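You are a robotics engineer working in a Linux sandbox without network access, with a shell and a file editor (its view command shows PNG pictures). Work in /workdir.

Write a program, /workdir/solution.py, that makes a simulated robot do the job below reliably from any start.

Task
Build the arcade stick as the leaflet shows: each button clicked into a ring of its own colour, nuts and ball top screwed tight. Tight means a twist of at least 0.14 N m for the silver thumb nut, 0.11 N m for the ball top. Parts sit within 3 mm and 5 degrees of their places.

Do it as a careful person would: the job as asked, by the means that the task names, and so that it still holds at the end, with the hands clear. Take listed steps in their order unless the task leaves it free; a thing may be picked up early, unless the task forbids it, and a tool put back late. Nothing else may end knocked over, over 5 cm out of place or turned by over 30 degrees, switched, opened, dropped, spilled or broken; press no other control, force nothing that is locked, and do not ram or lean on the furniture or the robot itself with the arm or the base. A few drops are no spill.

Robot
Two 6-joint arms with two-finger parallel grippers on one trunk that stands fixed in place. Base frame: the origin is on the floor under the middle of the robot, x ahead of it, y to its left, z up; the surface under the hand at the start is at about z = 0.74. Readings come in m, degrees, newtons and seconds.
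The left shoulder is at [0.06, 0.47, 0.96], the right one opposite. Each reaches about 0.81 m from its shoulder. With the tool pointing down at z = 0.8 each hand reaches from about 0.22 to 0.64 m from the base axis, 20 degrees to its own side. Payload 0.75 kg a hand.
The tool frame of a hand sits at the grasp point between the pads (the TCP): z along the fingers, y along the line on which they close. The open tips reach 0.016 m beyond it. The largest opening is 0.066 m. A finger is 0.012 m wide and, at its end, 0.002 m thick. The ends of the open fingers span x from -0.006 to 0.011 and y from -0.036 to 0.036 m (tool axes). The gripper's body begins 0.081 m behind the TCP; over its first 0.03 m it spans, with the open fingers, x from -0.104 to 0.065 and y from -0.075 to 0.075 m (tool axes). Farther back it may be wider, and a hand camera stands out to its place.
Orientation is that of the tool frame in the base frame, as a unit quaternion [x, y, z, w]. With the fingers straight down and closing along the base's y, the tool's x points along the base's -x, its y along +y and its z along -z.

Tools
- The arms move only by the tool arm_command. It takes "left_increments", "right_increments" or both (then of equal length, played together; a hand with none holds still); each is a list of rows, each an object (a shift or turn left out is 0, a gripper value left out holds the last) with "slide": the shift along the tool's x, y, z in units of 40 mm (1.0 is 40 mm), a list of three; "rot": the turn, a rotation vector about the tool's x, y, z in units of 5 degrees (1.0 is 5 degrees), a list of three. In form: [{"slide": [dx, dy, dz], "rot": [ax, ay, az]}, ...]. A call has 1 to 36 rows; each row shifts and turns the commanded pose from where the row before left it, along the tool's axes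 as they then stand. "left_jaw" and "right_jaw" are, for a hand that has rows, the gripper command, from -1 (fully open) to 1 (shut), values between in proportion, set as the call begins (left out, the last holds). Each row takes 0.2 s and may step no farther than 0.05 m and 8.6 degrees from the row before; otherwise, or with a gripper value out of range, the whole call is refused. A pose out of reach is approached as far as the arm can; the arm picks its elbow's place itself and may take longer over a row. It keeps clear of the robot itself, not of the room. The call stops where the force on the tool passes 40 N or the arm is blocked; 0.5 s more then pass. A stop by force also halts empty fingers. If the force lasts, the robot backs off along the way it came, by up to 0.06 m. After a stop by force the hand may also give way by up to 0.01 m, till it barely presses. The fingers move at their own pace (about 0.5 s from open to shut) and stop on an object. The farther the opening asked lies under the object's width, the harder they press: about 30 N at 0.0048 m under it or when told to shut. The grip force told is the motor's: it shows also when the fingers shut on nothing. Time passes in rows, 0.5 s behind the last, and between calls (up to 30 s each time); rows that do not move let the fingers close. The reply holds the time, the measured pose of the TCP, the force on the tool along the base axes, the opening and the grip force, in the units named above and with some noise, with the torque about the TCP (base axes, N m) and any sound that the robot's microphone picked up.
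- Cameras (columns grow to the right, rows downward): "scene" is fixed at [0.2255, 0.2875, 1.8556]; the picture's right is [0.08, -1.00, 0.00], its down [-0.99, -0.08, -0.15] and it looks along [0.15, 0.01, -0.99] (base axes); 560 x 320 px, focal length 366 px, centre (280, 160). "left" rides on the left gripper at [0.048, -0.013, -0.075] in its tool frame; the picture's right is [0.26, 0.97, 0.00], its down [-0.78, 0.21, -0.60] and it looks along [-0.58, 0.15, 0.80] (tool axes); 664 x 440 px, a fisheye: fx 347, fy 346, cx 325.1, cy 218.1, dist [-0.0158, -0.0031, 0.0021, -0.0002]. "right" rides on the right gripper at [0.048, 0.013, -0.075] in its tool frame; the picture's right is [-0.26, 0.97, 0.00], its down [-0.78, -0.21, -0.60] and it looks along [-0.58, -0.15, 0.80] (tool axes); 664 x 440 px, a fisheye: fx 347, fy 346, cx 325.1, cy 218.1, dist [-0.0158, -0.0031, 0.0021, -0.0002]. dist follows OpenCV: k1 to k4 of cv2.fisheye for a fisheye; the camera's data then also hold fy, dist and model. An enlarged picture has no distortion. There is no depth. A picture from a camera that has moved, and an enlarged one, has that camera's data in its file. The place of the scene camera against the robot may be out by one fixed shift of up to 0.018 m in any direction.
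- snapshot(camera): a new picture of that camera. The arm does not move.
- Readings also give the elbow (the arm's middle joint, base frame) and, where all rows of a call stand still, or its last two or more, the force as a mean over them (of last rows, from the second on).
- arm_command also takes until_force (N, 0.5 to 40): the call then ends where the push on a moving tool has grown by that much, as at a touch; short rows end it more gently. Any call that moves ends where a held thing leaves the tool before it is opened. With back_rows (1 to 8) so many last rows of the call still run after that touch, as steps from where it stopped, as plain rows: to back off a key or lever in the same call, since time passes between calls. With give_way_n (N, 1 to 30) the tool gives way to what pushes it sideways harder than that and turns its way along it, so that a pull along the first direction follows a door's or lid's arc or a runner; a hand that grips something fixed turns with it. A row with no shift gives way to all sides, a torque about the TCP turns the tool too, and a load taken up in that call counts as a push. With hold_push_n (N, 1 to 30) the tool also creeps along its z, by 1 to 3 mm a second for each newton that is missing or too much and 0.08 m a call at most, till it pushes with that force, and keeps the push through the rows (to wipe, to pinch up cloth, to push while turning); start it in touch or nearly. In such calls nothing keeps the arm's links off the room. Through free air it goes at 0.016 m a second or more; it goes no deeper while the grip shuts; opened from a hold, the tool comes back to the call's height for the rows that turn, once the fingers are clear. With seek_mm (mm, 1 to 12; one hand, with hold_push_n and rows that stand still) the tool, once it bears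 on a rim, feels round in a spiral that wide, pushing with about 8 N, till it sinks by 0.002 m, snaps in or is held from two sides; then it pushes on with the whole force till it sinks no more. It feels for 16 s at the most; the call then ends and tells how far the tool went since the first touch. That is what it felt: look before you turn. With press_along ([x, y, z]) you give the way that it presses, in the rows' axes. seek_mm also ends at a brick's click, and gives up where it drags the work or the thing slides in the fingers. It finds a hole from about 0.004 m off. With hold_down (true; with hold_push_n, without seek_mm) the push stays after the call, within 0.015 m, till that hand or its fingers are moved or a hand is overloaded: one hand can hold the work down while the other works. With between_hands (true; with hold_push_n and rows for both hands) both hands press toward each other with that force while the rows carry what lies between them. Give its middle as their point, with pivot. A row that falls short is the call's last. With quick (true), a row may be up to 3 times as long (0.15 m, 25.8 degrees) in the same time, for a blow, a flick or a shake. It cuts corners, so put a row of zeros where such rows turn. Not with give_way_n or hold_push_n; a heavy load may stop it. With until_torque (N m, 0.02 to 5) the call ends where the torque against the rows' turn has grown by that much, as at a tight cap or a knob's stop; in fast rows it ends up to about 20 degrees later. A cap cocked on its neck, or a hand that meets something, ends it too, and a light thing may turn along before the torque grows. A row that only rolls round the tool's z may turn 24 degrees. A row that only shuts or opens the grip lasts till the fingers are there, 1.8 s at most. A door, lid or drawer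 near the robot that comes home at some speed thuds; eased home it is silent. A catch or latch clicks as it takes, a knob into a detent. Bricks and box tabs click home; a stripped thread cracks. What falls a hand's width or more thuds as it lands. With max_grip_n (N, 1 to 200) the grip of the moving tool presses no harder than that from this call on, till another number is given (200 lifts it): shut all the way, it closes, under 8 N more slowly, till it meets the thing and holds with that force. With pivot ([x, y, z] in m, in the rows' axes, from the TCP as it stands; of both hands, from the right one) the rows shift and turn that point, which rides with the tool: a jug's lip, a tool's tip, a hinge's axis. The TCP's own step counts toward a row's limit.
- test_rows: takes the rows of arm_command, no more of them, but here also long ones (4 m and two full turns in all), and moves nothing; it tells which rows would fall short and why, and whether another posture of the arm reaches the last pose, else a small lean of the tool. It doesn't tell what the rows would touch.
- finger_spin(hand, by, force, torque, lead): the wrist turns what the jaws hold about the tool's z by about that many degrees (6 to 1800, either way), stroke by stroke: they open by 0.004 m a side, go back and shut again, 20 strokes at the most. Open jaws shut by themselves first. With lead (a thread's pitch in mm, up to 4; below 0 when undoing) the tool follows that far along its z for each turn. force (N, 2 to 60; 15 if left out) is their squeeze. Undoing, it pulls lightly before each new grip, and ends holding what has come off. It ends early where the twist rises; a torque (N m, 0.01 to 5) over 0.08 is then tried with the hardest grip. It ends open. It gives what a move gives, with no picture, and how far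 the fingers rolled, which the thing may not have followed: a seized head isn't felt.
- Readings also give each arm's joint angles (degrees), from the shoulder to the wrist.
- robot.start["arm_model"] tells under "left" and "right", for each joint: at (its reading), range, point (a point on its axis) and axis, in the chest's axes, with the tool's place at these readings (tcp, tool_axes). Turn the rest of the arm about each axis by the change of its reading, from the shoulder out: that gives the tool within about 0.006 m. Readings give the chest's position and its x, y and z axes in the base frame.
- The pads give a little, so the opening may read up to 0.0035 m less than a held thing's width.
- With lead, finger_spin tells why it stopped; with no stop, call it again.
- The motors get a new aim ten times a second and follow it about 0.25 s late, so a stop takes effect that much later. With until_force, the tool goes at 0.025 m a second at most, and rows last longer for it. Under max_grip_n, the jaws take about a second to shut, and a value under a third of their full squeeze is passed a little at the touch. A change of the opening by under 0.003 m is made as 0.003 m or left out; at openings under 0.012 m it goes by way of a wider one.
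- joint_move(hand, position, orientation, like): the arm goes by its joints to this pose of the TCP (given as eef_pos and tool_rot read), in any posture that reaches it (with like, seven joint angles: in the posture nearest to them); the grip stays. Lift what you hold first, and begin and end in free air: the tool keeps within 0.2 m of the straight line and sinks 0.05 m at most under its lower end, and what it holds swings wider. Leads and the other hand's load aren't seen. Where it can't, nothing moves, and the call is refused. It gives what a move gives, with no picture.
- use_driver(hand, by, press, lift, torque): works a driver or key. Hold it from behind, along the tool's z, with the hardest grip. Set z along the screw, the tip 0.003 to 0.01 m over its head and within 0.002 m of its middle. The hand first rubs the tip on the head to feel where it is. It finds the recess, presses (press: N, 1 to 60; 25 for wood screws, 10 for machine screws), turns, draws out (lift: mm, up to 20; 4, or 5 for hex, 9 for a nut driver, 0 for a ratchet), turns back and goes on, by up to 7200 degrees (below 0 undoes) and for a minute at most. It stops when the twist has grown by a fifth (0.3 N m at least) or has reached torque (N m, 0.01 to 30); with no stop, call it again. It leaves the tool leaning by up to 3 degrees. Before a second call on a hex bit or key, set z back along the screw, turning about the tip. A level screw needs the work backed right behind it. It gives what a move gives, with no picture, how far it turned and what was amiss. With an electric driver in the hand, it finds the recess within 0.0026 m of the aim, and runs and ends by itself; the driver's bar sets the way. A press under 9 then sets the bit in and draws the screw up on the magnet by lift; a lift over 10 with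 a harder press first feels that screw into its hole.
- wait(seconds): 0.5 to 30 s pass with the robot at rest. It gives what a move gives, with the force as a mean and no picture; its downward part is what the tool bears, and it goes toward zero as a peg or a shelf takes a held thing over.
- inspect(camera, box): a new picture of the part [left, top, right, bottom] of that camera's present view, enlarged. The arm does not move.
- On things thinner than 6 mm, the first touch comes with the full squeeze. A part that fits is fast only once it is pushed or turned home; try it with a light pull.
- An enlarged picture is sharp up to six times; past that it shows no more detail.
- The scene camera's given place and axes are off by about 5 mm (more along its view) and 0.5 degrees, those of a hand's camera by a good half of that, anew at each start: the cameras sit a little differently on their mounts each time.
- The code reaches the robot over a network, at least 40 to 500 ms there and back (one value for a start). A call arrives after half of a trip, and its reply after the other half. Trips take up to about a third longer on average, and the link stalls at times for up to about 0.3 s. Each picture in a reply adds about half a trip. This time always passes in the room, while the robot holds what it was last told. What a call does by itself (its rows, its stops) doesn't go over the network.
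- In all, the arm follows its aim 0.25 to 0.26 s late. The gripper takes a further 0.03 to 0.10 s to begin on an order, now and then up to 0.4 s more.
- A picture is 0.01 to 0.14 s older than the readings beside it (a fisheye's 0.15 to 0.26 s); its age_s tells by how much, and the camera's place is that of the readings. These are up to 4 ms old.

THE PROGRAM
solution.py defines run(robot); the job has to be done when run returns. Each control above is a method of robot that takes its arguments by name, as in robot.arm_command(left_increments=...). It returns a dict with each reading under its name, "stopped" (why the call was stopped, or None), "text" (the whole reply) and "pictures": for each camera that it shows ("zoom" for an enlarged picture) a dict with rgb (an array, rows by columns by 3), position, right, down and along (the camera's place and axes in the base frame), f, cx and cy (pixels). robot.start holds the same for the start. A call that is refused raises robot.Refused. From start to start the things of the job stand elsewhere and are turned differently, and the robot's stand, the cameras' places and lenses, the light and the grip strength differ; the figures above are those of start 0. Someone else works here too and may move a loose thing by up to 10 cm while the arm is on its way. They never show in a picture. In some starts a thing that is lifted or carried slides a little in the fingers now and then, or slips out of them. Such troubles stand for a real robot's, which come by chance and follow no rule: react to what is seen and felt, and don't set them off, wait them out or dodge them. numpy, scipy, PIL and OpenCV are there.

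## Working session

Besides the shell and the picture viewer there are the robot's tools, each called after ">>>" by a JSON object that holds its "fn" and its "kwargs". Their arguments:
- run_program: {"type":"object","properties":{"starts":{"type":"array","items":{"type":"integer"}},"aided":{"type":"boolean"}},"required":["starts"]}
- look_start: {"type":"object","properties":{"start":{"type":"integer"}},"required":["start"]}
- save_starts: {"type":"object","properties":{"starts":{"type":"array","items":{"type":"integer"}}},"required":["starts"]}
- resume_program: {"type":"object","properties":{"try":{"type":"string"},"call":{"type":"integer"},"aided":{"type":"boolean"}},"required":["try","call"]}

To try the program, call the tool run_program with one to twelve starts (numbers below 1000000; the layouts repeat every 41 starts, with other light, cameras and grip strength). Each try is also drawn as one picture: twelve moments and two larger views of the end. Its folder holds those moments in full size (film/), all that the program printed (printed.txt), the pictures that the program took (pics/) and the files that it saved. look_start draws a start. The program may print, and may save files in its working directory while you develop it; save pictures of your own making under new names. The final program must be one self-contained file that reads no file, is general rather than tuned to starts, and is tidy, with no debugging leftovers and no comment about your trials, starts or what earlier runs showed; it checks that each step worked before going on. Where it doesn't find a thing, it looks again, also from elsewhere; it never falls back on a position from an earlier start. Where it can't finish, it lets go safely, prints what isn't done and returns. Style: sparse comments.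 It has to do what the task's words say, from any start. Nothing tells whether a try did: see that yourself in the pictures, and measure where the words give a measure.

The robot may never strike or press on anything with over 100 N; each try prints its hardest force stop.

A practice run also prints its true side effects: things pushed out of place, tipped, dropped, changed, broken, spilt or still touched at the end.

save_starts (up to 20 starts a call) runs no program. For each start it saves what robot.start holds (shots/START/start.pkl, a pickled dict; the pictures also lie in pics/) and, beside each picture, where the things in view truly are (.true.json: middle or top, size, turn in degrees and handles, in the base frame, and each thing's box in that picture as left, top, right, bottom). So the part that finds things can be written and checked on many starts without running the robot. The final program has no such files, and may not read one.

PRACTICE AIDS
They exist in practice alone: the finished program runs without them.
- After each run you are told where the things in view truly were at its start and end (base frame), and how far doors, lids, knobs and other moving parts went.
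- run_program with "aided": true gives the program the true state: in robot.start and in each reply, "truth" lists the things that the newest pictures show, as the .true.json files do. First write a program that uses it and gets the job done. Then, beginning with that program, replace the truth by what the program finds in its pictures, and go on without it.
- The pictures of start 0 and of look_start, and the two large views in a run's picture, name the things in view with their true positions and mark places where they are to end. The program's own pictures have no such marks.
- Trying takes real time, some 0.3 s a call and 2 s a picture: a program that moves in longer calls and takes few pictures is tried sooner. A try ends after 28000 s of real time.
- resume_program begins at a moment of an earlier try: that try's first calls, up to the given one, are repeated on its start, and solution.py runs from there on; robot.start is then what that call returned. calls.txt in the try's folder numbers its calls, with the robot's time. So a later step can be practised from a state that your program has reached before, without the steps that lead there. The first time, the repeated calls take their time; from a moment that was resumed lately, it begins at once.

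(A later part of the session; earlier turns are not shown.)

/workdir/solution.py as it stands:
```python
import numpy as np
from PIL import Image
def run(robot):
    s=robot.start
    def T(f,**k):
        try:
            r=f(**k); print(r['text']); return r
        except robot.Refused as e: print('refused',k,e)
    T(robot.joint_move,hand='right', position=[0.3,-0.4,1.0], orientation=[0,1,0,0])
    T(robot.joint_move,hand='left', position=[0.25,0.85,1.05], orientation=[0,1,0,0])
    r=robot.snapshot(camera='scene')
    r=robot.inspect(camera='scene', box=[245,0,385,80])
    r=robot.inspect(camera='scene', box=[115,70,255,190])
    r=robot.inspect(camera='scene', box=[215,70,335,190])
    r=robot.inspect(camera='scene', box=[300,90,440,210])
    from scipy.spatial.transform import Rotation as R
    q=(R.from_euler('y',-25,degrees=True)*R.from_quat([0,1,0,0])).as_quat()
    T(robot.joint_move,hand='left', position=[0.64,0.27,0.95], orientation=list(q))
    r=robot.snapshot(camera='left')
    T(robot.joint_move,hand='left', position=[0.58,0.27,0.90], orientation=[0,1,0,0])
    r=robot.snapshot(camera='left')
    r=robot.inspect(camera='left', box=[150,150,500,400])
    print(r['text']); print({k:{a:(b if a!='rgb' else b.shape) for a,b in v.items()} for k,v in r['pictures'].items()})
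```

View /workdir/runs/004_start0/pics/003_scene.png

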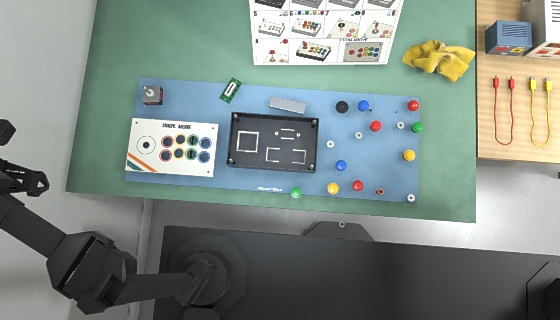

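View /workdir/runs/004_start0/pics/004_zoom.png

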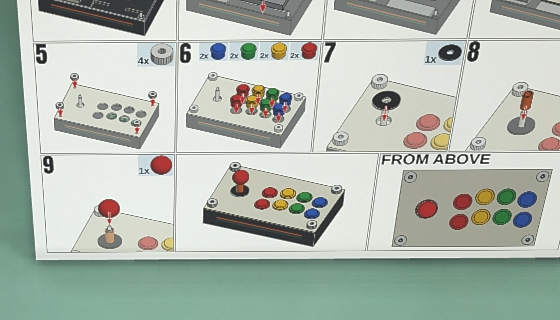

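View /workdir/runs/004_start0/pics/009_left.png

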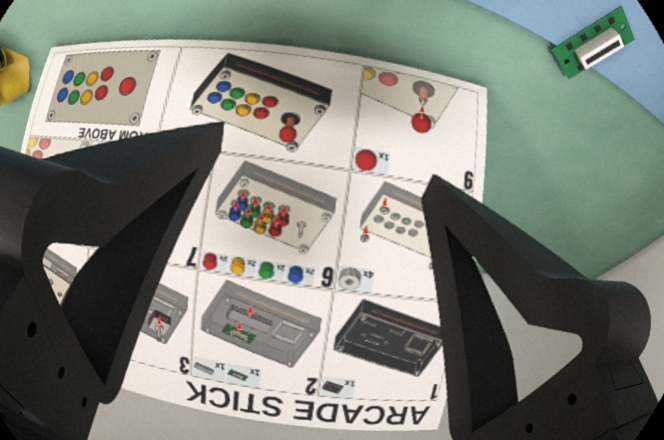

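View /workdir/runs/004_start0/pics/005_zoom.png

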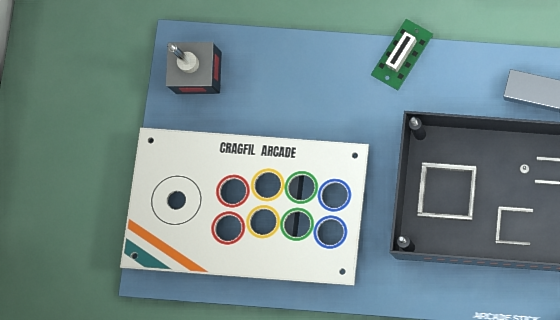

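View /workdir/runs/004_start0/pics/006_zoom.png

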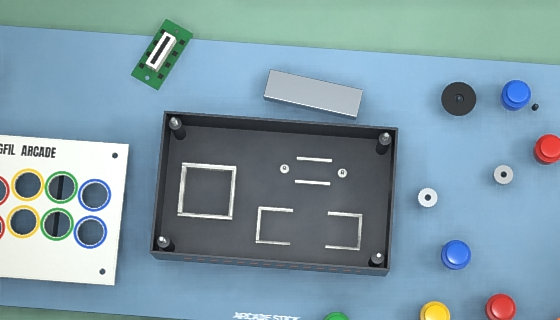

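View /workdir/runs/004_start0/pics/007_zoom.png

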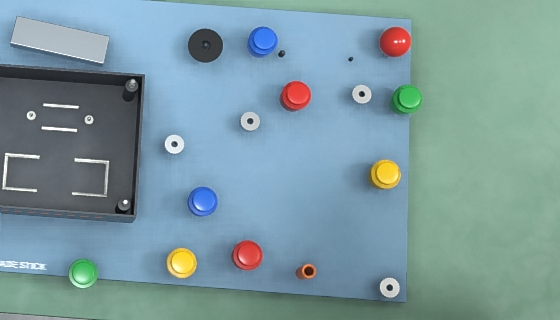

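```bash
cd /workdir; python3 -c "
import json,pickle,numpy as np
from PIL import Image
ims=[]
for s in range(20):
    st=pickle.load(open(f'shots/{s}/start.pkl','rb'))
    ims.append(st['pictures']['scene']['rgb'])
    d=json.load(open(f'shots/{s}/pics/000_scene.true.json'))
    print(s, 'L',st['left_eef_pos'],'R',st['right_eef_pos'],'chest',st['chest position'], st['chest axes'][0], 'cam',st['pictures']['scene']['position'],st['pictures']['scene']['f'], st['arm_model']['left']['point'][1])
    print('   ','; '.join('%s %s %d'%(t['name'].split()[-1],t['centre'],t['yaw']) for t in d['things'] if 'arcade' not in t['name'] and 'nut' not in t['name']))
for k in range(2):
    a=ims[k*10:k*10+10]+[ims[0]*0]*2
    Image.fromarray(np.vstack([np.hstack(a[i*3:i*3+3]) for i in range(4)])).save(f'pics/all{k}.png')
"
```

```text
0 L [0.4026, 0.3168, 1.0577] R [0.3439, -0.0725, 0.9673] chest [-0.0002, 0.0001, 0.9601] [1.0, 0.0, 0.0] cam [0.2255 0.2875 1.8556] 366.1 [0.06, 0.47, 0.0]
    weight [0.564, 0.295, 0.756] 81; board [0.602, 0.475, 0.755] 154; unit [0.562, 0.71, 0.794] -85; panel [0.405, 0.628, 0.772] -90; washer [0.57, 0.128, 0.761] 90; sleeve [0.319, 0.005, 0.762] 149
1 L [0.3608, 0.2088, 1.0044] R [0.3477, -0.0592, 1.0189] chest [0.0001, 0.0001, 0.96] [1.0, 0.0004, 0.0] cam [0.07   0.2165 1.7893] 350.8 [0.06, 0.47, 0.0]
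    weight [0.589, 0.216, 0.756] -124; board [0.612, 0.398, 0.755] -1; unit [0.551, 0.694, 0.794] 77; panel [0.405, 0.628, 0.772] -90; washer [0.57, 0.128, 0.761] 90; sleeve [0.563, 0.057, 0.762] 54
2 L [0.3533, 0.2231, 1.0316] R [0.3399, -0.0929, 1.0202] chest [-0.0, -0.0, 0.9601] [1.0, 0.0, 0.0] cam [-0.2035 -0.3092  1.3906] 439.6 [0.06, 0.47, 0.0]
    weight [0.61, 0.309, 0.756] 30; board [0.629, 0.48, 0.755] -59; unit [0.569, 0.606, 0.794] -139; panel [0.405, 0.578, 0.772] -90; washer [0.57, 0.078, 0.761] 90; sleeve [0.389, -0.09, 0.762] 74
3 L [0.3479, 0.0528, 0.9932] R [0.3055, -0.178, 1.0742] chest [-0.0, 0.0001, 0.96] [1.0, 0.0, 0.0] cam [ 0.2595 -0.557   1.5771] 365.9 [0.06, 0.47, 0.0]
    weight [0.604, 0.117, 0.756] 125; unit [0.578, 0.511, 0.794] 67; panel [0.405, 0.378, 0.772] -90; washer [0.57, -0.122, 0.761] 90; sleeve [0.516, -0.29, 0.762] 90
4 L [0.3478, 0.0554, 1.0201] R [0.3735, -0.2685, 1.0075] chest [0.0002, -0.0, 0.9602] [1.0, 0.0, 0.0] cam [ 0.3912 -1.0495  1.5523] 439.6 [0.06, 0.47, 0.0]
    weight [0.599, 0.142, 0.756] 72; board [0.591, 0.277, 0.755] 89; unit [0.561, 0.483, 0.794] -150; panel [0.405, 0.378, 0.772] -90; washer [0.57, -0.122, 0.761] 90; sleeve [0.354, -0.259, 0.762] 108
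5 L [0.3631, 0.2706, 0.9932] R [0.2833, -0.0518, 1.0559] chest [0.0002, -0.0, 0.9601] [1.0, 0.0, 0.0] cam [ 0.1045 -0.6607  1.7255] 439.6 [0.06, 0.47, 0.0]
    weight [0.59, 0.359, 0.756] -176; board [0.758, 0.527, 0.747] -70; unit [0.548, 0.532, 0.794] 65; panel [0.405, 0.578, 0.772] -90; washer [0.57, 0.078, 0.761] 90; sleeve [0.368, -0.091, 0.762] 37
6 L [0.3313, 0.1232, 1.0355] R [0.3793, -0.172, 0.9973] chest [-0.0001, -0.0001, 0.9601] [1.0, 0.0, 0.0] cam [0.0995 0.2691 1.8344] 412.3 [0.06, 0.47, 0.0]
    weight [0.6, 0.098, 0.756] -65; board [0.632, 0.435, 0.754] 96; unit [0.542, 0.585, 0.794] 96; panel [0.405, 0.478, 0.772] -90; washer [0.57, -0.022, 0.761] 90; sleeve [0.598, -0.109, 0.762] 146
7 L [0.3124, 0.1641, 1.063] R [0.3319, -0.1168, 1.0016] chest [0.0001, 0.0001, 0.96] [1.0, 0.0, 0.0] cam [-0.0632 -0.2979  1.6473] 329.2 [0.06, 0.47, 0.0]
    weight [0.556, 0.243, 0.756] -109; board [0.556, 0.408, 0.755] 32; unit [0.485, 0.566, 0.794] 64; panel [0.355, 0.528, 0.772] -90; washer [0.52, 0.028, 0.761] 90; sleeve [0.473, -0.162, 0.762] 146
8 L [0.34, 0.0934, 1.0066] R [0.315, -0.1587, 1.0552] chest [-0.0002, -0.0001, 0.9601] [1.0, 0.0004, 0.0] cam [ 0.047  -0.9894  1.5725] 439.6 [0.06, 0.47, 0.0]
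    weight [0.544, 0.086, 0.756] -141; board [0.563, 0.386, 0.755] 17; unit [0.493, 0.458, 0.794] -93; panel [0.355, 0.428, 0.772] -90; washer [0.52, -0.072, 0.761] 90; sleeve [0.42, -0.144, 0.762] 164
9 L [0.316, 0.1578, 1.04] R [0.3169, -0.1557, 1.0404] chest [-0.0001, 0.0002, 0.9598] [1.0, 0.0, 0.0] cam [ 0.3173 -0.6335  1.4572] 377.3 [0.06, 0.47, 0.0]
    weight [0.589, 0.126, 0.756] 94; board [0.521, 0.377, 0.755] -13; unit [0.558, 0.526, 0.794] -114; panel [0.405, 0.478, 0.772] -90; washer [0.57, -0.022, 0.761] 90; sleeve [0.443, -0.182, 0.762] -139
10 L [0.411, 0.3574, 0.9949] R [0.2803, -0.0675, 1.0487] chest [-0.0001, 0.0001, 0.96] [1.0, 0.0004, 0.0] cam [ 0.4004 -0.2994  1.657 ] 352.4 [0.06, 0.47, 0.0]
    weight [0.601, 0.305, 0.756] -98; board [0.597, 0.454, 0.755] 37; unit [0.565, 0.678, 0.794] 132; panel [0.405, 0.578, 0.772] -90; washer [0.57, 0.078, 0.761] 90; sleeve [0.523, -0.097, 0.762] -178
11 L [0.2723, 0.0961, 1.0804] R [0.3161, -0.1578, 1.0768] chest [0.0001, 0.0002, 0.9599] [1.0, 0.0, 0.0] cam [ 0.3711 -0.4268  1.7065] 333.9 [0.06, 0.47, 0.0]
    weight [0.595, 0.204, 0.756] -154; board [0.614, 0.445, 0.755] -75; unit [0.559, 0.548, 0.794] -93; panel [0.405, 0.428, 0.772] -90; washer [0.57, -0.072, 0.761] 90; sleeve [0.402, -0.274, 0.762] -88
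12 L [0.3471, 0.0576, 1.0165] R [0.3455, -0.2339, 1.0039] chest [0.0001, -0.0, 0.96] [1.0, 0.0004, 0.0] cam [-0.0793 -0.9217  2.1821] 439.6 [0.06, 0.47, 0.0]
    weight [0.595, 0.112, 0.756] -52; board [0.587, 0.239, 0.755] 29; unit [0.578, 0.487, 0.794] 33; panel [0.405, 0.378, 0.772] -90; washer [0.57, -0.122, 0.761] 90; sleeve [0.596, -0.19, 0.762] 99
13 L [0.3277, 0.132, 1.0228] R [0.3219, -0.1451, 1.032] chest [-0.0001, 0.0001, 0.96] [1.0, 0.0, 0.0] cam [ 0.1109 -0.4765  1.6206] 384.6 [0.06, 0.47, 0.0]
    weight [0.576, 0.131, 0.756] 98; board [0.644, 0.289, 0.752] -92; unit [0.554, 0.418, 0.794] -40; panel [0.405, 0.378, 0.772] -90; washer [0.57, -0.122, 0.761] 90; sleeve [0.541, -0.341, 0.762] 158
14 L [0.3366, 0.1059, 1.0432] R [0.3389, -0.2434, 1.0486] chest [-0.0001, -0.0001, 0.9599] [1.0, 0.0004, 0.0] cam [0.1497 0.174  1.7864] 419.3 [0.06, 0.47, 0.0]
    weight [0.591, 0.187, 0.756] -118; board [0.654, 0.359, 0.752] 13; unit [0.548, 0.382, 0.794] -162; panel [0.405, 0.378, 0.772] -90; washer [0.57, -0.122, 0.761] 90; sleeve [0.594, -0.191, 0.762] -107
15 L [0.346, 0.2349, 1.0886] R [0.3514, -0.0212, 0.9664] chest [0.0001, -0.0002, 0.9601] [1.0, 0.0004, 0.0] cam [-0.2291 -0.3345  1.392 ] 439.6 [0.06, 0.47, 0.0]
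    weight [0.6, 0.238, 0.756] 179; board [0.537, 0.477, 0.755] -29; unit [0.557, 0.71, 0.794] -161; panel [0.405, 0.578, 0.772] -90; washer [0.57, 0.078, 0.761] 90; sleeve [0.531, -0.049, 0.762] -74
16 L [0.3727, 0.2638, 1.0442] R [0.3509, -0.0265, 0.9663] chest [0.0, -0.0, 0.9601] [1.0, 0.0004, 0.0] cam [-0.4189 -0.4505  1.5715] 439.6 [0.06, 0.47, 0.0]
    weight [0.567, 0.255, 0.756] 101; board [0.613, 0.389, 0.755] 94; unit [0.561, 0.655, 0.794] 125; panel [0.405, 0.578, 0.772] -90; washer [0.57, 0.078, 0.761] 90; sleeve [0.594, -0.14, 0.762] -68
17 L [0.4033, 0.3173, 1.0748] R [0.2783, -0.0769, 1.0746] chest [0.0001, 0.0001, 0.9599] [1.0, 0.0, 0.0] cam [ 0.1066 -0.4734  1.9044] 439.6 [0.06, 0.47, 0.0]
    weight [0.599, 0.234, 0.756] -119; board [0.588, 0.418, 0.755] -149; unit [0.554, 0.522, 0.794] -158; panel [0.405, 0.578, 0.772] -90; washer [0.57, 0.078, 0.761] 90; sleeve [0.597, -0.003, 0.762] 90
18 L [0.3494, 0.2296, 1.0399] R [0.3446, -0.0727, 1.0304] chest [0.0001, -0.0002, 0.96] [1.0, 0.0004, 0.0] cam [ 0.2543 -0.4574  1.4739] 365.3 [0.06, 0.47, 0.0]
    weight [0.609, 0.252, 0.756] 96; board [0.67, 0.472, 0.755] 111; unit [0.581, 0.563, 0.794] -169; panel [0.455, 0.578, 0.772] -90; washer [0.62, 0.078, 0.761] 90; sleeve [0.502, -0.103, 0.762] -175
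19 L [0.3625, 0.2073, 1.0455] R [0.3457, -0.0695, 1.019] chest [-0.0001, 0.0002, 0.9599] [1.0, 0.0004, 0.0] cam [ 0.1823 -1.2109  1.8593] 439.6 [0.06, 0.47, 0.0]
    weight [0.603, 0.193, 0.756] -92; board [0.533, 0.416, 0.755] -25; unit [0.536, 0.539, 0.794] 93; panel [0.405, 0.528, 0.772] -90; washer [0.57, 0.028, 0.761] 90; sleeve [0.437, -0.186, 0.762] -38
```

View /workdir/pics/all0.png

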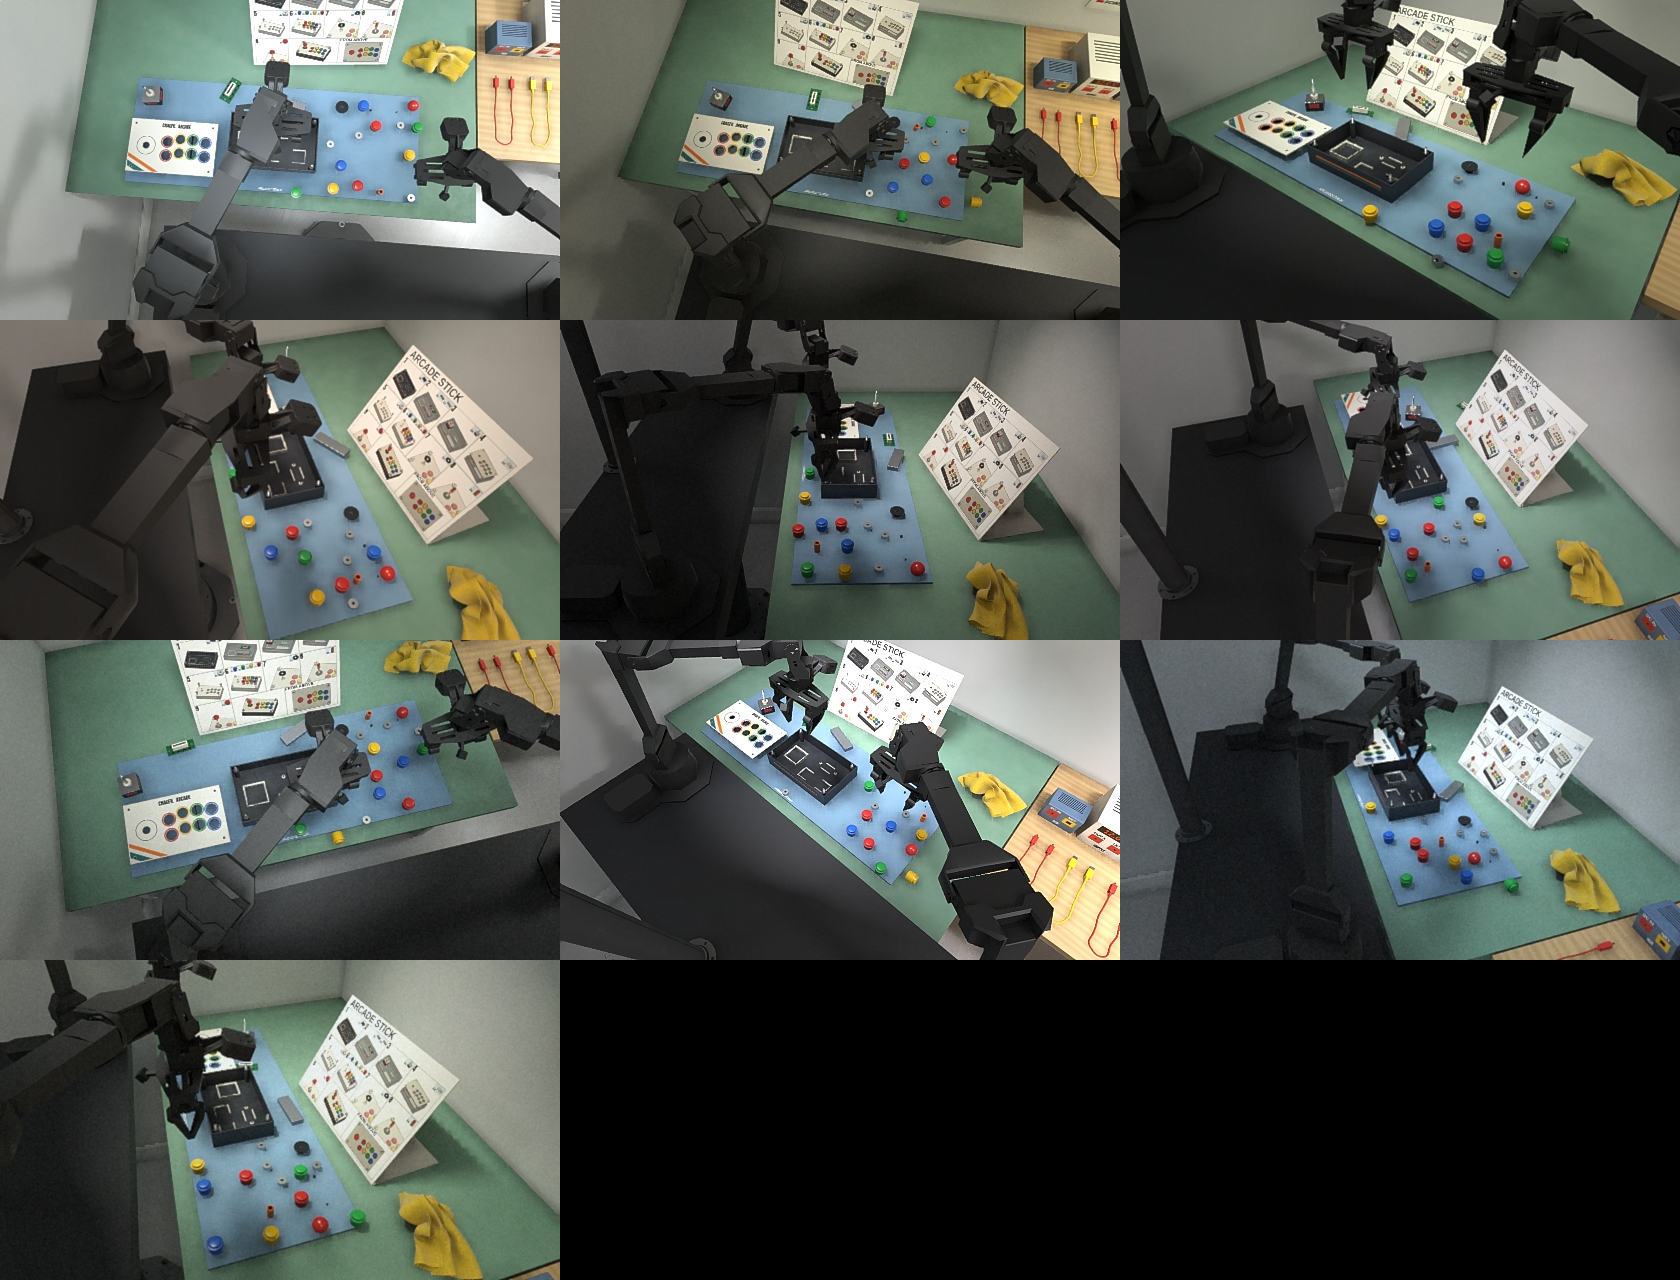

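View /workdir/pics/all1.png

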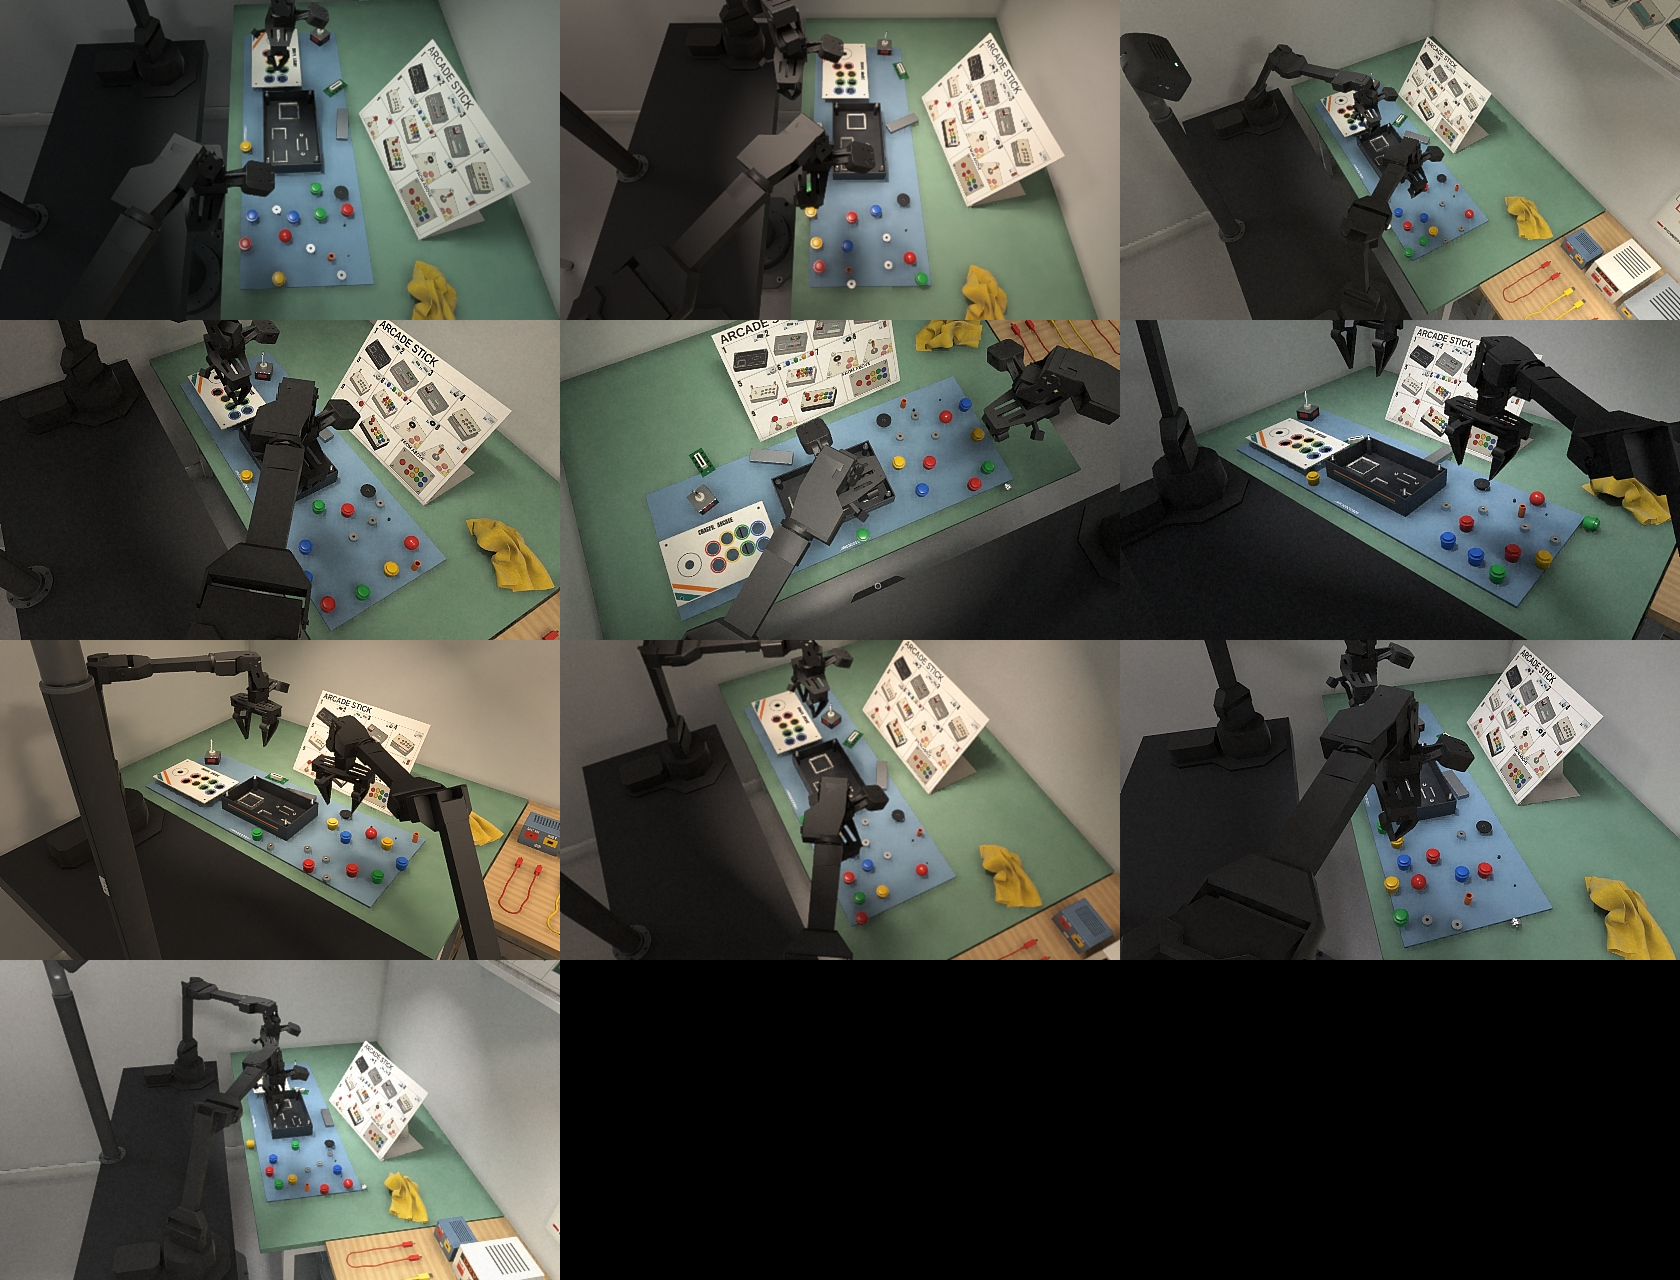

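```bash
cd /workdir; python3 -c "
import json,pickle,numpy as np
for s in range(20):
    T={}
    for c in ['scene','left','right']:
        d=json.load(open(f'shots/{s}/pics/000_{c}.true.json'))
        for k in d:
            if k not in('things','time_s'): print(k,d[k])
        for t in d['things']: T[(t['name'],tuple(t['centre']))]=t
    print(s,len(T),sorted(set(t['name'] for t in T.values())-{'steel weight','encoder board','lever unit','button panel','dust washer','shaft sleeve','silver thumb nut','red arcade button','green arcade button','yellow arcade button'}))
    for t in T.values():
        if t['tilt']!=0 or t['foot_top_z'][0]<0.747: print('    ',{k:v for k,v in t.items() if k!='box'})
"
```

```text
0 16 []
1 16 []
     {'name': 'yellow arcade button', 'centre': [0.356, -0.143, 0.756], 'size': [0.033, 0.033, 0.03], 'yaw': -11.0, 'tilt': 84, 'foot_top_z': [0.732, 0.779]}
     {'name': 'green arcade button', 'centre': [0.276, 0.068, 0.756], 'size': [0.033, 0.033, 0.03], 'yaw': -93.0, 'tilt': 84, 'foot_top_z': [0.735, 0.776]}
2 16 []
     {'name': 'encoder board', 'centre': [0.629, 0.48, 0.755], 'size': [0.08, 0.038, 0.015], 'yaw': -59.0, 'tilt': 12, 'foot_top_z': [0.74, 0.77]}
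     {'name': 'silver thumb nut', 'centre': [0.288, -0.02, 0.75], 'size': [0.022, 0.021, 0.014], 'yaw': -140.0, 'tilt': 52, 'foot_top_z': [0.735, 0.766]}
     {'name': 'green arcade button', 'centre': [0.46, -0.19, 0.756], 'size': [0.033, 0.033, 0.03], 'yaw': 180.0, 'tilt': 84, 'foot_top_z': [0.732, 0.779]}
3 16 ['blue arcade button']
4 16 []
5 16 []
     {'name': 'encoder board', 'centre': [0.758, 0.527, 0.747], 'size': [0.08, 0.038, 0.015], 'yaw': -70.0, 'tilt': 0, 'foot_top_z': [0.74, 0.755]}
6 16 []
     {'name': 'encoder board', 'centre': [0.632, 0.435, 0.754], 'size': [0.08, 0.038, 0.015], 'yaw': 96.0, 'tilt': 16, 'foot_top_z': [0.74, 0.768]}
     {'name': 'yellow arcade button', 'centre': [0.273, 0.071, 0.756], 'size': [0.033, 0.033, 0.03], 'yaw': -87.0, 'tilt': 84, 'foot_top_z': [0.735, 0.776]}
7 16 []
     {'name': 'yellow arcade button', 'centre': [0.298, -0.243, 0.756], 'size': [0.033, 0.033, 0.03], 'yaw': 34.0, 'tilt': 84, 'foot_top_z': [0.735, 0.776]}
8 16 []
     {'name': 'green arcade button', 'centre': [0.528, -0.34, 0.756], 'size': [0.033, 0.033, 0.03], 'yaw': 39.0, 'tilt': 84, 'foot_top_z': [0.735, 0.776]}
9 16 []
10 16 []
11 16 []
12 16 ['blue arcade button']
     {'name': 'silver thumb nut', 'centre': [0.286, -0.203, 0.749], 'size': [0.022, 0.021, 0.014], 'yaw': -8.0, 'tilt': 16, 'foot_top_z': [0.739, 0.759]}
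13 16 []
     {'name': 'encoder board', 'centre': [0.644, 0.289, 0.752], 'size': [0.08, 0.038, 0.015], 'yaw': -92.0, 'tilt': 12, 'foot_top_z': [0.74, 0.763]}
     {'name': 'silver thumb nut', 'centre': [0.281, -0.097, 0.75], 'size': [0.022, 0.021, 0.014], 'yaw': 101.0, 'tilt': 90, 'foot_top_z': [0.736, 0.765]}
14 16 []
     {'name': 'encoder board', 'centre': [0.654, 0.359, 0.752], 'size': [0.08, 0.038, 0.015], 'yaw': 13.0, 'tilt': 6, 'foot_top_z': [0.74, 0.765]}
     {'name': 'silver thumb nut', 'centre': [0.283, -0.332, 0.75], 'size': [0.022, 0.021, 0.014], 'yaw': 97.0, 'tilt': 90, 'foot_top_z': [0.74, 0.761]}
15 16 []
     {'name': 'green arcade button', 'centre': [0.595, -0.183, 0.756], 'size': [0.033, 0.033, 0.03], 'yaw': -146.0, 'tilt': 84, 'foot_top_z': [0.735, 0.776]}
16 16 []
17 16 []
18 16 []
     {'name': 'silver thumb nut', 'centre': [0.579, -0.173, 0.75], 'size': [0.022, 0.021, 0.014], 'yaw': -6.0, 'tilt': 90, 'foot_top_z': [0.737, 0.764]}
19 16 []
     {'name': 'silver thumb nut', 'centre': [0.634, -0.203, 0.751], 'size': [0.022, 0.021, 0.014], 'yaw': -163.0, 'tilt': 53, 'foot_top_z': [0.737, 0.764]}
     {'name': 'yellow arcade button', 'centre': [0.271, 0.079, 0.756], 'size': [0.033, 0.033, 0.03], 'yaw': -52.0, 'tilt': 84, 'foot_top_z': [0.735, 0.776]}
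```

```bash
mkdir -p /workdir/dev; cd /workdir; cat > dev/base0.py <<'EOF'
import time, pickle
import numpy as np, cv2
from scipy.spatial.transform import Rotation as Rot
np.set_printoptions(precision=4, suppress=True, linewidth=160)
DOWN=np.diag([-1.,1,-1])
def rz(a): return Rot.from_euler('z',a,degrees=True).as_matrix()
def ry(a): return Rot.from_euler('y',a,degrees=True).as_matrix()
def rx(a): return Rot.from_euler('x',a,degrees=True).as_matrix()
def rv(R): return np.degrees(Rot.from_matrix(R).as_rotvec())
class Bot:
    def __init__(s,robot):
        s.r=robot; s.last=robot.start; s.log=[]
        s.cmd={h:s.pose(h) for h in('left','right')}
    def pose(s,h): return np.array(s.last[h+'_eef_pos']),Rot.from_quat(s.last[h+'_tool_rot']).as_matrix()
    def call(s,name,**k):
        t=time.time()
        r=getattr(s.r,name)(**k)
        if 'left_eef_pos' in r: s.last=r
        s.dt=time.time()-t
        s.log.append((name,k,{a:b for a,b in r.items() if a!='pictures'},{c:{a:b for a,b in p.items() if a!='rgb'} for c,p in r.get('pictures',{}).items()}))
        return r
    def save(s): pickle.dump(s.log,open('log.pkl','wb'))
    def rows(s,h,p,R,step=0.04,turn=8,n=None):
        p0,R0=s.cmd[h]; p=np.array(p,float)
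        w=Rot.from_matrix(R0.T@R).as_rotvec()
        n=n or max(1,int(np.ceil(max(np.linalg.norm(p-p0)/step,np.degrees(np.linalg.norm(w))/turn))))
        out=[]
        for i in range(n):
            Ri=R0@Rot.from_rotvec(w*i/n).as_matrix()
            out.append({'slide':list(Ri.T@(p-p0)/n/0.04),'rot':list(np.degrees(w)/n/5)})
        return out
    def move(s,h,p,R=None,step=0.04,turn=8,jaw=None,still=0,n=None,**k):
        R=s.cmd[h][1] if R is None else R
        rows=s.rows(h,p,R,step,turn,n)+[{'slide':[0,0,0]}]*still
        if jaw is not None: k[h+'_jaw']=jaw
        for i in range(0,len(rows),36):
            r=s.call('arm_command',**{h+'_increments':rows[i:i+36]},**k)
        s.cmd[h]=(np.array(p,float),R)
        return r
    def jmove(s,h,p,R):
        r=s.call('joint_move',hand=h,position=list(map(float,p)),orientation=list(Rot.from_matrix(R).as_quat()))
        s.cmd[h]=(np.array(p,float),R); return r
    def show(s,h,tag=''):
        p,R=s.pose(h); c,Rc=s.cmd[h]
        print(tag,'t',s.last['time'],'p',p,'err',np.round((p-c)*1000,1),'rot',np.round(rv(R@Rc.T),2),'F',s.last[h+'_wrist_force'],'w',s.last[h+'_gripper_width'],'g',s.last[h+'_gripper_force'],s.last['stopped'],'dt %.1f'%s.dt, list(s.last.get('pictures',{})))
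EOF
cat dev/base0.py > solution.py; cat >> solution.py <<'EOF'
def run(robot):
    b=Bot(robot); h='left'
    r=b.move(h,[0.45,0.3,0.95],DOWN); b.show(h); print(r['text'][-600:]); print(r.keys())
    for i in range(2):
        b.move(h,[0.45,0.3,0.95],DOWN); b.show(h,'still')
    for i in range(8):
        b.move(h,[0.45+0.001*(i+1),0.3,0.95],DOWN); b.show(h,'+1x')
    for i in range(8):
        b.move(h,[0.458-0.001*(i+1),0.3,0.95],DOWN); b.show(h,'-1x')
    r=b.call('wait',seconds=1); b.show(h,'wait')
    r=b.call('snapshot',camera='left'); print(b.dt, r.keys())
    r=b.call('inspect',camera='left',box=[200,50,450,250]); print(b.dt, r.keys())
    r=b.call('test_rows',left_increments=[{'slide':[-10,0,0]}]); print(b.dt, r.keys(), r['text'])
    # leaflet
    b.move(h,[0.60,0.27,1.05],ry(-45)@DOWN,jaw=-1); b.show(h)
    b.call('snapshot',camera='left')
    b.call('inspect',camera='left',box=[200,60,460,320])
    b.move(h,[0.66,0.2,1.05],ry(-45)@DOWN,jaw=-1); b.show(h)
    b.call('snapshot',camera='left')
    b.call('inspect',camera='left',box=[200,60,460,320])
    b.save()
EOF
```

```text
(no output)
```

>>> {"fn": "run_program", "kwargs": {"starts": [0]}}

```text
start 0: the program ran to its end; ended at 20 s after 29 calls; force stops 0; side effects: none; picture: runs/005_start0/film.png
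truly, at the start (base frame, m): steel weight middle [0.564, 0.295, 0.756], turned 81.0 degrees; encoder board middle [0.602, 0.475, 0.755], turned 154.0 degrees; lever unit middle [0.562, 0.71, 0.794], turned -85.0 degrees; button panel middle [0.405, 0.628, 0.772], turned -90.0 degrees; dust washer middle [0.57, 0.128, 0.761], turned 90.0 degrees; shaft sleeve middle [0.319, 0.005, 0.762], turned 149.0 degrees; silver thumb nut middle [0.452, 0.157, 0.755], turned -133.0 degrees; silver thumb nut middle [0.485, 0.073, 0.755], turned 90.0 degrees; silver thumb nut middle [0.526, -0.052, 0.755], turned 16.0 degrees; silver thumb nut middle [0.309, -0.088, 0.755], turned 110.0 degrees; red arcade button middle [0.332, 0.071, 0.763], turned 156.0 degrees; red arcade button middle [0.517, 0.024, 0.763], turned -63.0 degrees; yellow arcade button middle [0.318, 0.143, 0.763], turned -155.0 degrees; yellow arcade button middle [0.434, -0.078, 0.763], turned 44.0 degrees; green arcade button middle [0.522, -0.101, 0.763], turned -94.0 degrees; green arcade button middle [0.298, 0.25, 0.763], turned -123.0 degrees
truly, at the end (base frame, m): steel weight middle [0.564, 0.295, 0.756], turned 81.0 degrees; encoder board middle [0.602, 0.475, 0.755], turned 154.0 degrees; lever unit middle [0.562, 0.71, 0.794], turned -85.0 degrees; button panel middle [0.405, 0.628, 0.772], turned -90.0 degrees; dust washer middle [0.57, 0.128, 0.761], turned 90.0 degrees; shaft sleeve middle [0.319, 0.005, 0.762], turned 149.0 degrees; silver thumb nut middle [0.452, 0.157, 0.755], turned -133.0 degrees; silver thumb nut middle [0.485, 0.073, 0.755], turned 90.0 degrees; silver thumb nut middle [0.526, -0.052, 0.755], turned 16.0 degrees; silver thumb nut middle [0.309, -0.088, 0.755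], turned 110.0 degrees; red arcade button middle [0.332, 0.071, 0.763], turned 156.0 degrees; red arcade button middle [0.517, 0.024, 0.763], turned -63.0 degrees; yellow arcade button middle [0.318, 0.143, 0.763], turned -155.0 degrees; yellow arcade button middle [0.434, -0.078, 0.763], turned 44.0 degrees; green arcade button middle [0.522, -0.101, 0.763], turned -94.0 degrees; green arcade button middle [0.298, 0.25, 0.763], turned -123.0 degrees
 dt 0.5 []
+1x t 5.7 p [0.4508 0.2997 0.9506] err [-3.2 -0.3  0.6] rot [ 0.11  0.   -0.11] F [-3.4, 2.1, 0.6] w 0.0661 g 0.0 None dt 0.5 []
+1x t 6.5 p [0.453  0.2994 0.9509] err [-2.  -0.6  0.9] rot [ 0.   -0.23 -0.11] F [-1.9, 1.8, -0.2] w 0.0661 g 0.1 None dt 0.7 []
+1x t 7.2 p [0.454  0.2992 0.9504] err [-2.  -0.8  0.4] rot [ 0.   -0.23 -0.11] F [-2.2, -0.1, -0.4] w 0.0661 g 0.0 None dt 0.5 []
+1x t 8.0 p [0.4546 0.2989 0.9507] err [-2.4 -1.1  0.7] rot [ 0.   -0.23 -0.11] F [-2.9, 1.7, -0.3] w 0.0661 g 0.1 None dt 0.5 []
+1x t 8.7 p [0.4564 0.2984 0.9509] err [-1.6 -1.6  0.9] rot [ 0.   -0.23 -0.11] F [-3.0, 1.8, -2.0] w 0.0661 g 0.1 None dt 0.5 []
-1x t 9.5 p [0.4566 0.2983 0.9509] err [-0.4 -1.7  0.9] rot [ 0.   -0.23 -0.11] F [-1.9, 0.6, 0.0] w 0.0661 g 0.0 None dt 0.5 []
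-1x t 10.2 p [0.4566 0.2983 0.9509] err [ 0.6 -1.7  0.9] rot [ 0.   -0.23 -0.11] F [0.4, -0.3, -0.2] w 0.0661 g 0.1 None dt 0.5 []
-1x t 11.0 p [0.4558 0.2987 0.95  ] err [ 0.8 -1.3  0. ] rot [ 0.11  0.   -0.11] F [1.4, -1.1, 0.1] w 0.0661 g 0.0 None dt 0.5 []
-1x t 11.7 p [0.455  0.2991 0.9494] err [ 1.  -0.9 -0.6] rot [ 0.11  0.11 -0.11] F [2.0, -1.3, 0.9] w 0.0661 g 0.0 None dt 0.7 []
-1x t 12.5 p [0.4543 0.2995 0.9482] err [ 1.3 -0.5 -1.8] rot [ 0.23  0.23 -0.11] F [1.7, -0.9, -0.2] w 0.0661 g 0.0 None dt 0.5 []
-1x t 13.2 p [0.4533 0.2997 0.9464] err [ 1.3 -0.3 -3.6] rot [ 0.23  0.34 -0.11] F [3.3, -0.4, 0.8] w 0.0661 g 0.0 None dt 0.5 []
-1x t 14.0 p [0.4525 0.3001 0.9455] err [ 1.5  0.1 -4.5] rot [0.34 0.46 0.  ] F [4.1, -2.5, 1.2] w 0.0661 g 0.1 None dt 0.5 []
-1x t 14.8 p [0.4512 0.3005 0.9448] err [ 1.2  0.5 -5.2] rot [0.46 0.57 0.  ] F [2.9, -1.5, 0.4] w 0.0661 g 0.0 None dt 0.6 []
wait t 16.4 p [0.4507 0.3007 0.9446] err [ 0.7  0.7 -5.4] rot [ 0.46  0.57 -0.11] F [2.6, -1.9, 0.4] w 0.0661 g 0.0 None dt 1.0 []
1.0582101345062256 dict_keys(['stopped', 'text', 'taken', 'pictures'])
0.7537271976470947 dict_keys(['stopped', 'text', '2.31 times; it has an f, cx and cy of its own', 'pictures'])
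0.13165736198425293 dict_keys(['stopped', 'text', 'left hand would fall short', 'pictures']) left hand would fall short: row 1 (row 1: the arm is stretched; short by 0.242 m and 0.0 degrees; no clear posture reaches the last pose from here)
 t 18.4 p [0.5975 0.2694 1.048 ] err [-2.5 -0.6 -2. ] rot [0.12 0.84 0.3 ] F [-3.2, 1.3, -0.4] w 0.0661 g 0.0 None dt 1.2 []
 t 19.7 p [0.6595 0.1987 1.051 ] err [-0.5 -1.3  1. ] rot [0.36 0.33 0.03] F [-4.1, 1.7, -0.7] w 0.0661 g 0.1 None dt 0.7 []
```

```bash
cd /workdir; head -c 3000 runs/005_start0/printed.txt; ls runs/005_start0 runs/005_start0/pics
```

```text
 t 1.2 p [0.4489 0.2969 0.9565] err [-1.1 -3.1  6.5] rot [-0.23 -0.57 -0.11] F [0.5, 0.0, 0.7] w 0.0661 g 0.0 None dt 0.9 []
ft_gripper_force: 0.0
left_joint angles: [24.1, 14.8, 0.0, 90.4, -0.1, 74.2, 24.0]
left_elbow: [0.183, 0.4148, 1.2349]
right_eef_pos: [0.3439, -0.0725, 0.9672]
right_tool_rot: [-0.003, 1.0, -0.006, -0.006]
right_wrist_force: [0.3, 1.0, 0.9]
right_ft_torque: [-0.04, 0.06, -0.01]
right_gripper_width: 0.0661
right_gripper_force: 0.0
right_joint angles: [54.4, 28.0, 0.0, 67.7, 0.2, 85.3, 54.0]
right_elbow: [0.1729, -0.313, 1.1969]
left joints allow a turn about the tool's z of: [190.0, -150.0]
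chest position: [-0.0002, 0.0001, 0.9601]
chest axes: [[1.0, 0.0, 0.0], [0.0, 1.0, 0.0], [0.0, 0.0, 1.0]]
dict_keys(['stopped', 'text', 'time', 'left_eef_pos', 'left_tool_rot', 'left_wrist_force', 'left_ft_torque', 'left_gripper_width', 'left_gripper_force', 'left_joint angles', 'left_elbow', 'right_eef_pos', 'right_tool_rot', 'right_wrist_force', 'right_ft_torque', 'right_gripper_width', 'right_gripper_force', 'right_joint angles', 'right_elbow', "left joints allow a turn about the tool's z of", 'chest position', 'chest axes', 'pictures'])
still t 1.9 p [0.4492 0.2968 0.956 ] err [-0.8 -3.2  6. ] rot [-0.23 -0.69 -0.11] F [0.5, 0.6, 0.6] w 0.0661 g 0.1 None dt 0.5 []
still t 2.7 p [0.4492 0.2969 0.9555] err [-0.8 -3.1  5.5] rot [-0.23 -0.57 -0.11] F [0.0, -0.9, 0.4] w 0.0661 g 0.1 None dt 0.4 []
+1x t 3.4 p [0.4495 0.2973 0.9544] err [-1.5 -2.7  4.4] rot [-0.11 -0.46 -0.11] F [-0.8, 1.1, 0.6] w 0.0661 g 0.0 None dt 0.5 []
+1x t 4.2 p [0.4504 0.299  0.952 ] err [-1.6 -1.   2. ] rot [ 0.   -0.23 -0.11] F [-2.8, 0.6, 0.0] w 0.0661 g 0.0 None dt 0.5 []
+1x t 5.0 p [0.4506 0.2998 0.9512] err [-2.4 -0.2  1.2] rot [ 0.   -0.11 -0.11] F [-2.1, 1.2, 0.2] w 0.0661 g 0.0 None dt 0.5 []
+1x t 5.7 p [0.4508 0.2997 0.9506] err [-3.2 -0.3  0.6] rot [ 0.11  0.   -0.11] F [-3.4, 2.1, 0.6] w 0.0661 g 0.0 None dt 0.5 []
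+1x t 6.5 p [0.453  0.2994 0.9509] err [-2.  -0.6  0.9] rot [ 0.   -0.23 -0.11] F [-1.9, 1.8, -0.2] w 0.0661 g 0.1 None dt 0.7 []
+1x t 7.2 p [0.454  0.2992 0.9504] err [-2.  -0.8  0.4] rot [ 0.   -0.23 -0.11] F [-2.2, -0.1, -0.4] w 0.0661 g 0.0 None dt 0.5 []
+1x t 8.0 p [0.4546 0.2989 0.9507] err [-2.4 -1.1  0.7] rot [ 0.   -0.23 -0.11] F [-2.9, 1.7, -0.3] w 0.0661 g 0.1 None dt 0.5 []
+1x t 8.7 p [0.4564 0.2984 0.9509] err [-1.6 -1.6  0.9] rot [ 0.   -0.23 -0.11] F [-3.0, 1.8, -2.0] w 0.0661 g 0.1 None dt 0.5 []
-1x t 9.5 p [0.4566 0.2983 0.9509] err [-0.4 -1.7  0.9] rot [ 0.   -0.23 -0.11] F [-1.9, 0.6, 0.0] w 0.0661 g 0.0 None dt 0.5 []
-1x t 10.2 p [0.4566 0.2983 0.9509] err [ 0.6 -1.7  0.9] rot [ 0.   -0.23 -0.11] F [0.4, -0.3, -0.2] w 0.0661 g 0.1 None dt 0.5 []
-1x t 11.0 p [0.4558 0.2987 0.95  ] err [ 0.8 -1.3  0. ] rot [ 0.11  0.   -0.11] F [1.4, -1.1, 0.1] w 0.0661 g 0.0 None dt 0.5 []
-1x t 11.7 p [0.455  0.2991 0.9494] err [ 1.  -0.9 -0.6] rot [ 0.11  0.11 -0.11] F [2.0, -1.3, 0.9] w 0.0661 g 0.0 None dt 0.7 []
-1x t 12.5 p [0runs/005_start0:
calls.txt
film
film.png
log.pkl
pics
printed.txt
solution.py

runs/005_start0/pics:
000_left.json
000_left.png
000_right.json
000_right.png
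000_scene.json
000_scene.png
024_left.json
024_left.png
025_zoom.json
025_zoom.png
028_left.json
028_left.png
029_zoom.json
029_zoom.png
031_left.json
031_left.png
032_zoom.json
032_zoom.png
```

```bash
cd /workdir; python3 -c "
from PIL import Image
import numpy as np
a=[np.array(Image.open(f'runs/005_start0/pics/{n}.png').convert('RGB').rotate(180)) for n in ['029_zoom','032_zoom']]
Image.fromarray(np.hstack(a)).save('pics/v.png')"
```

```text
(no output)
```

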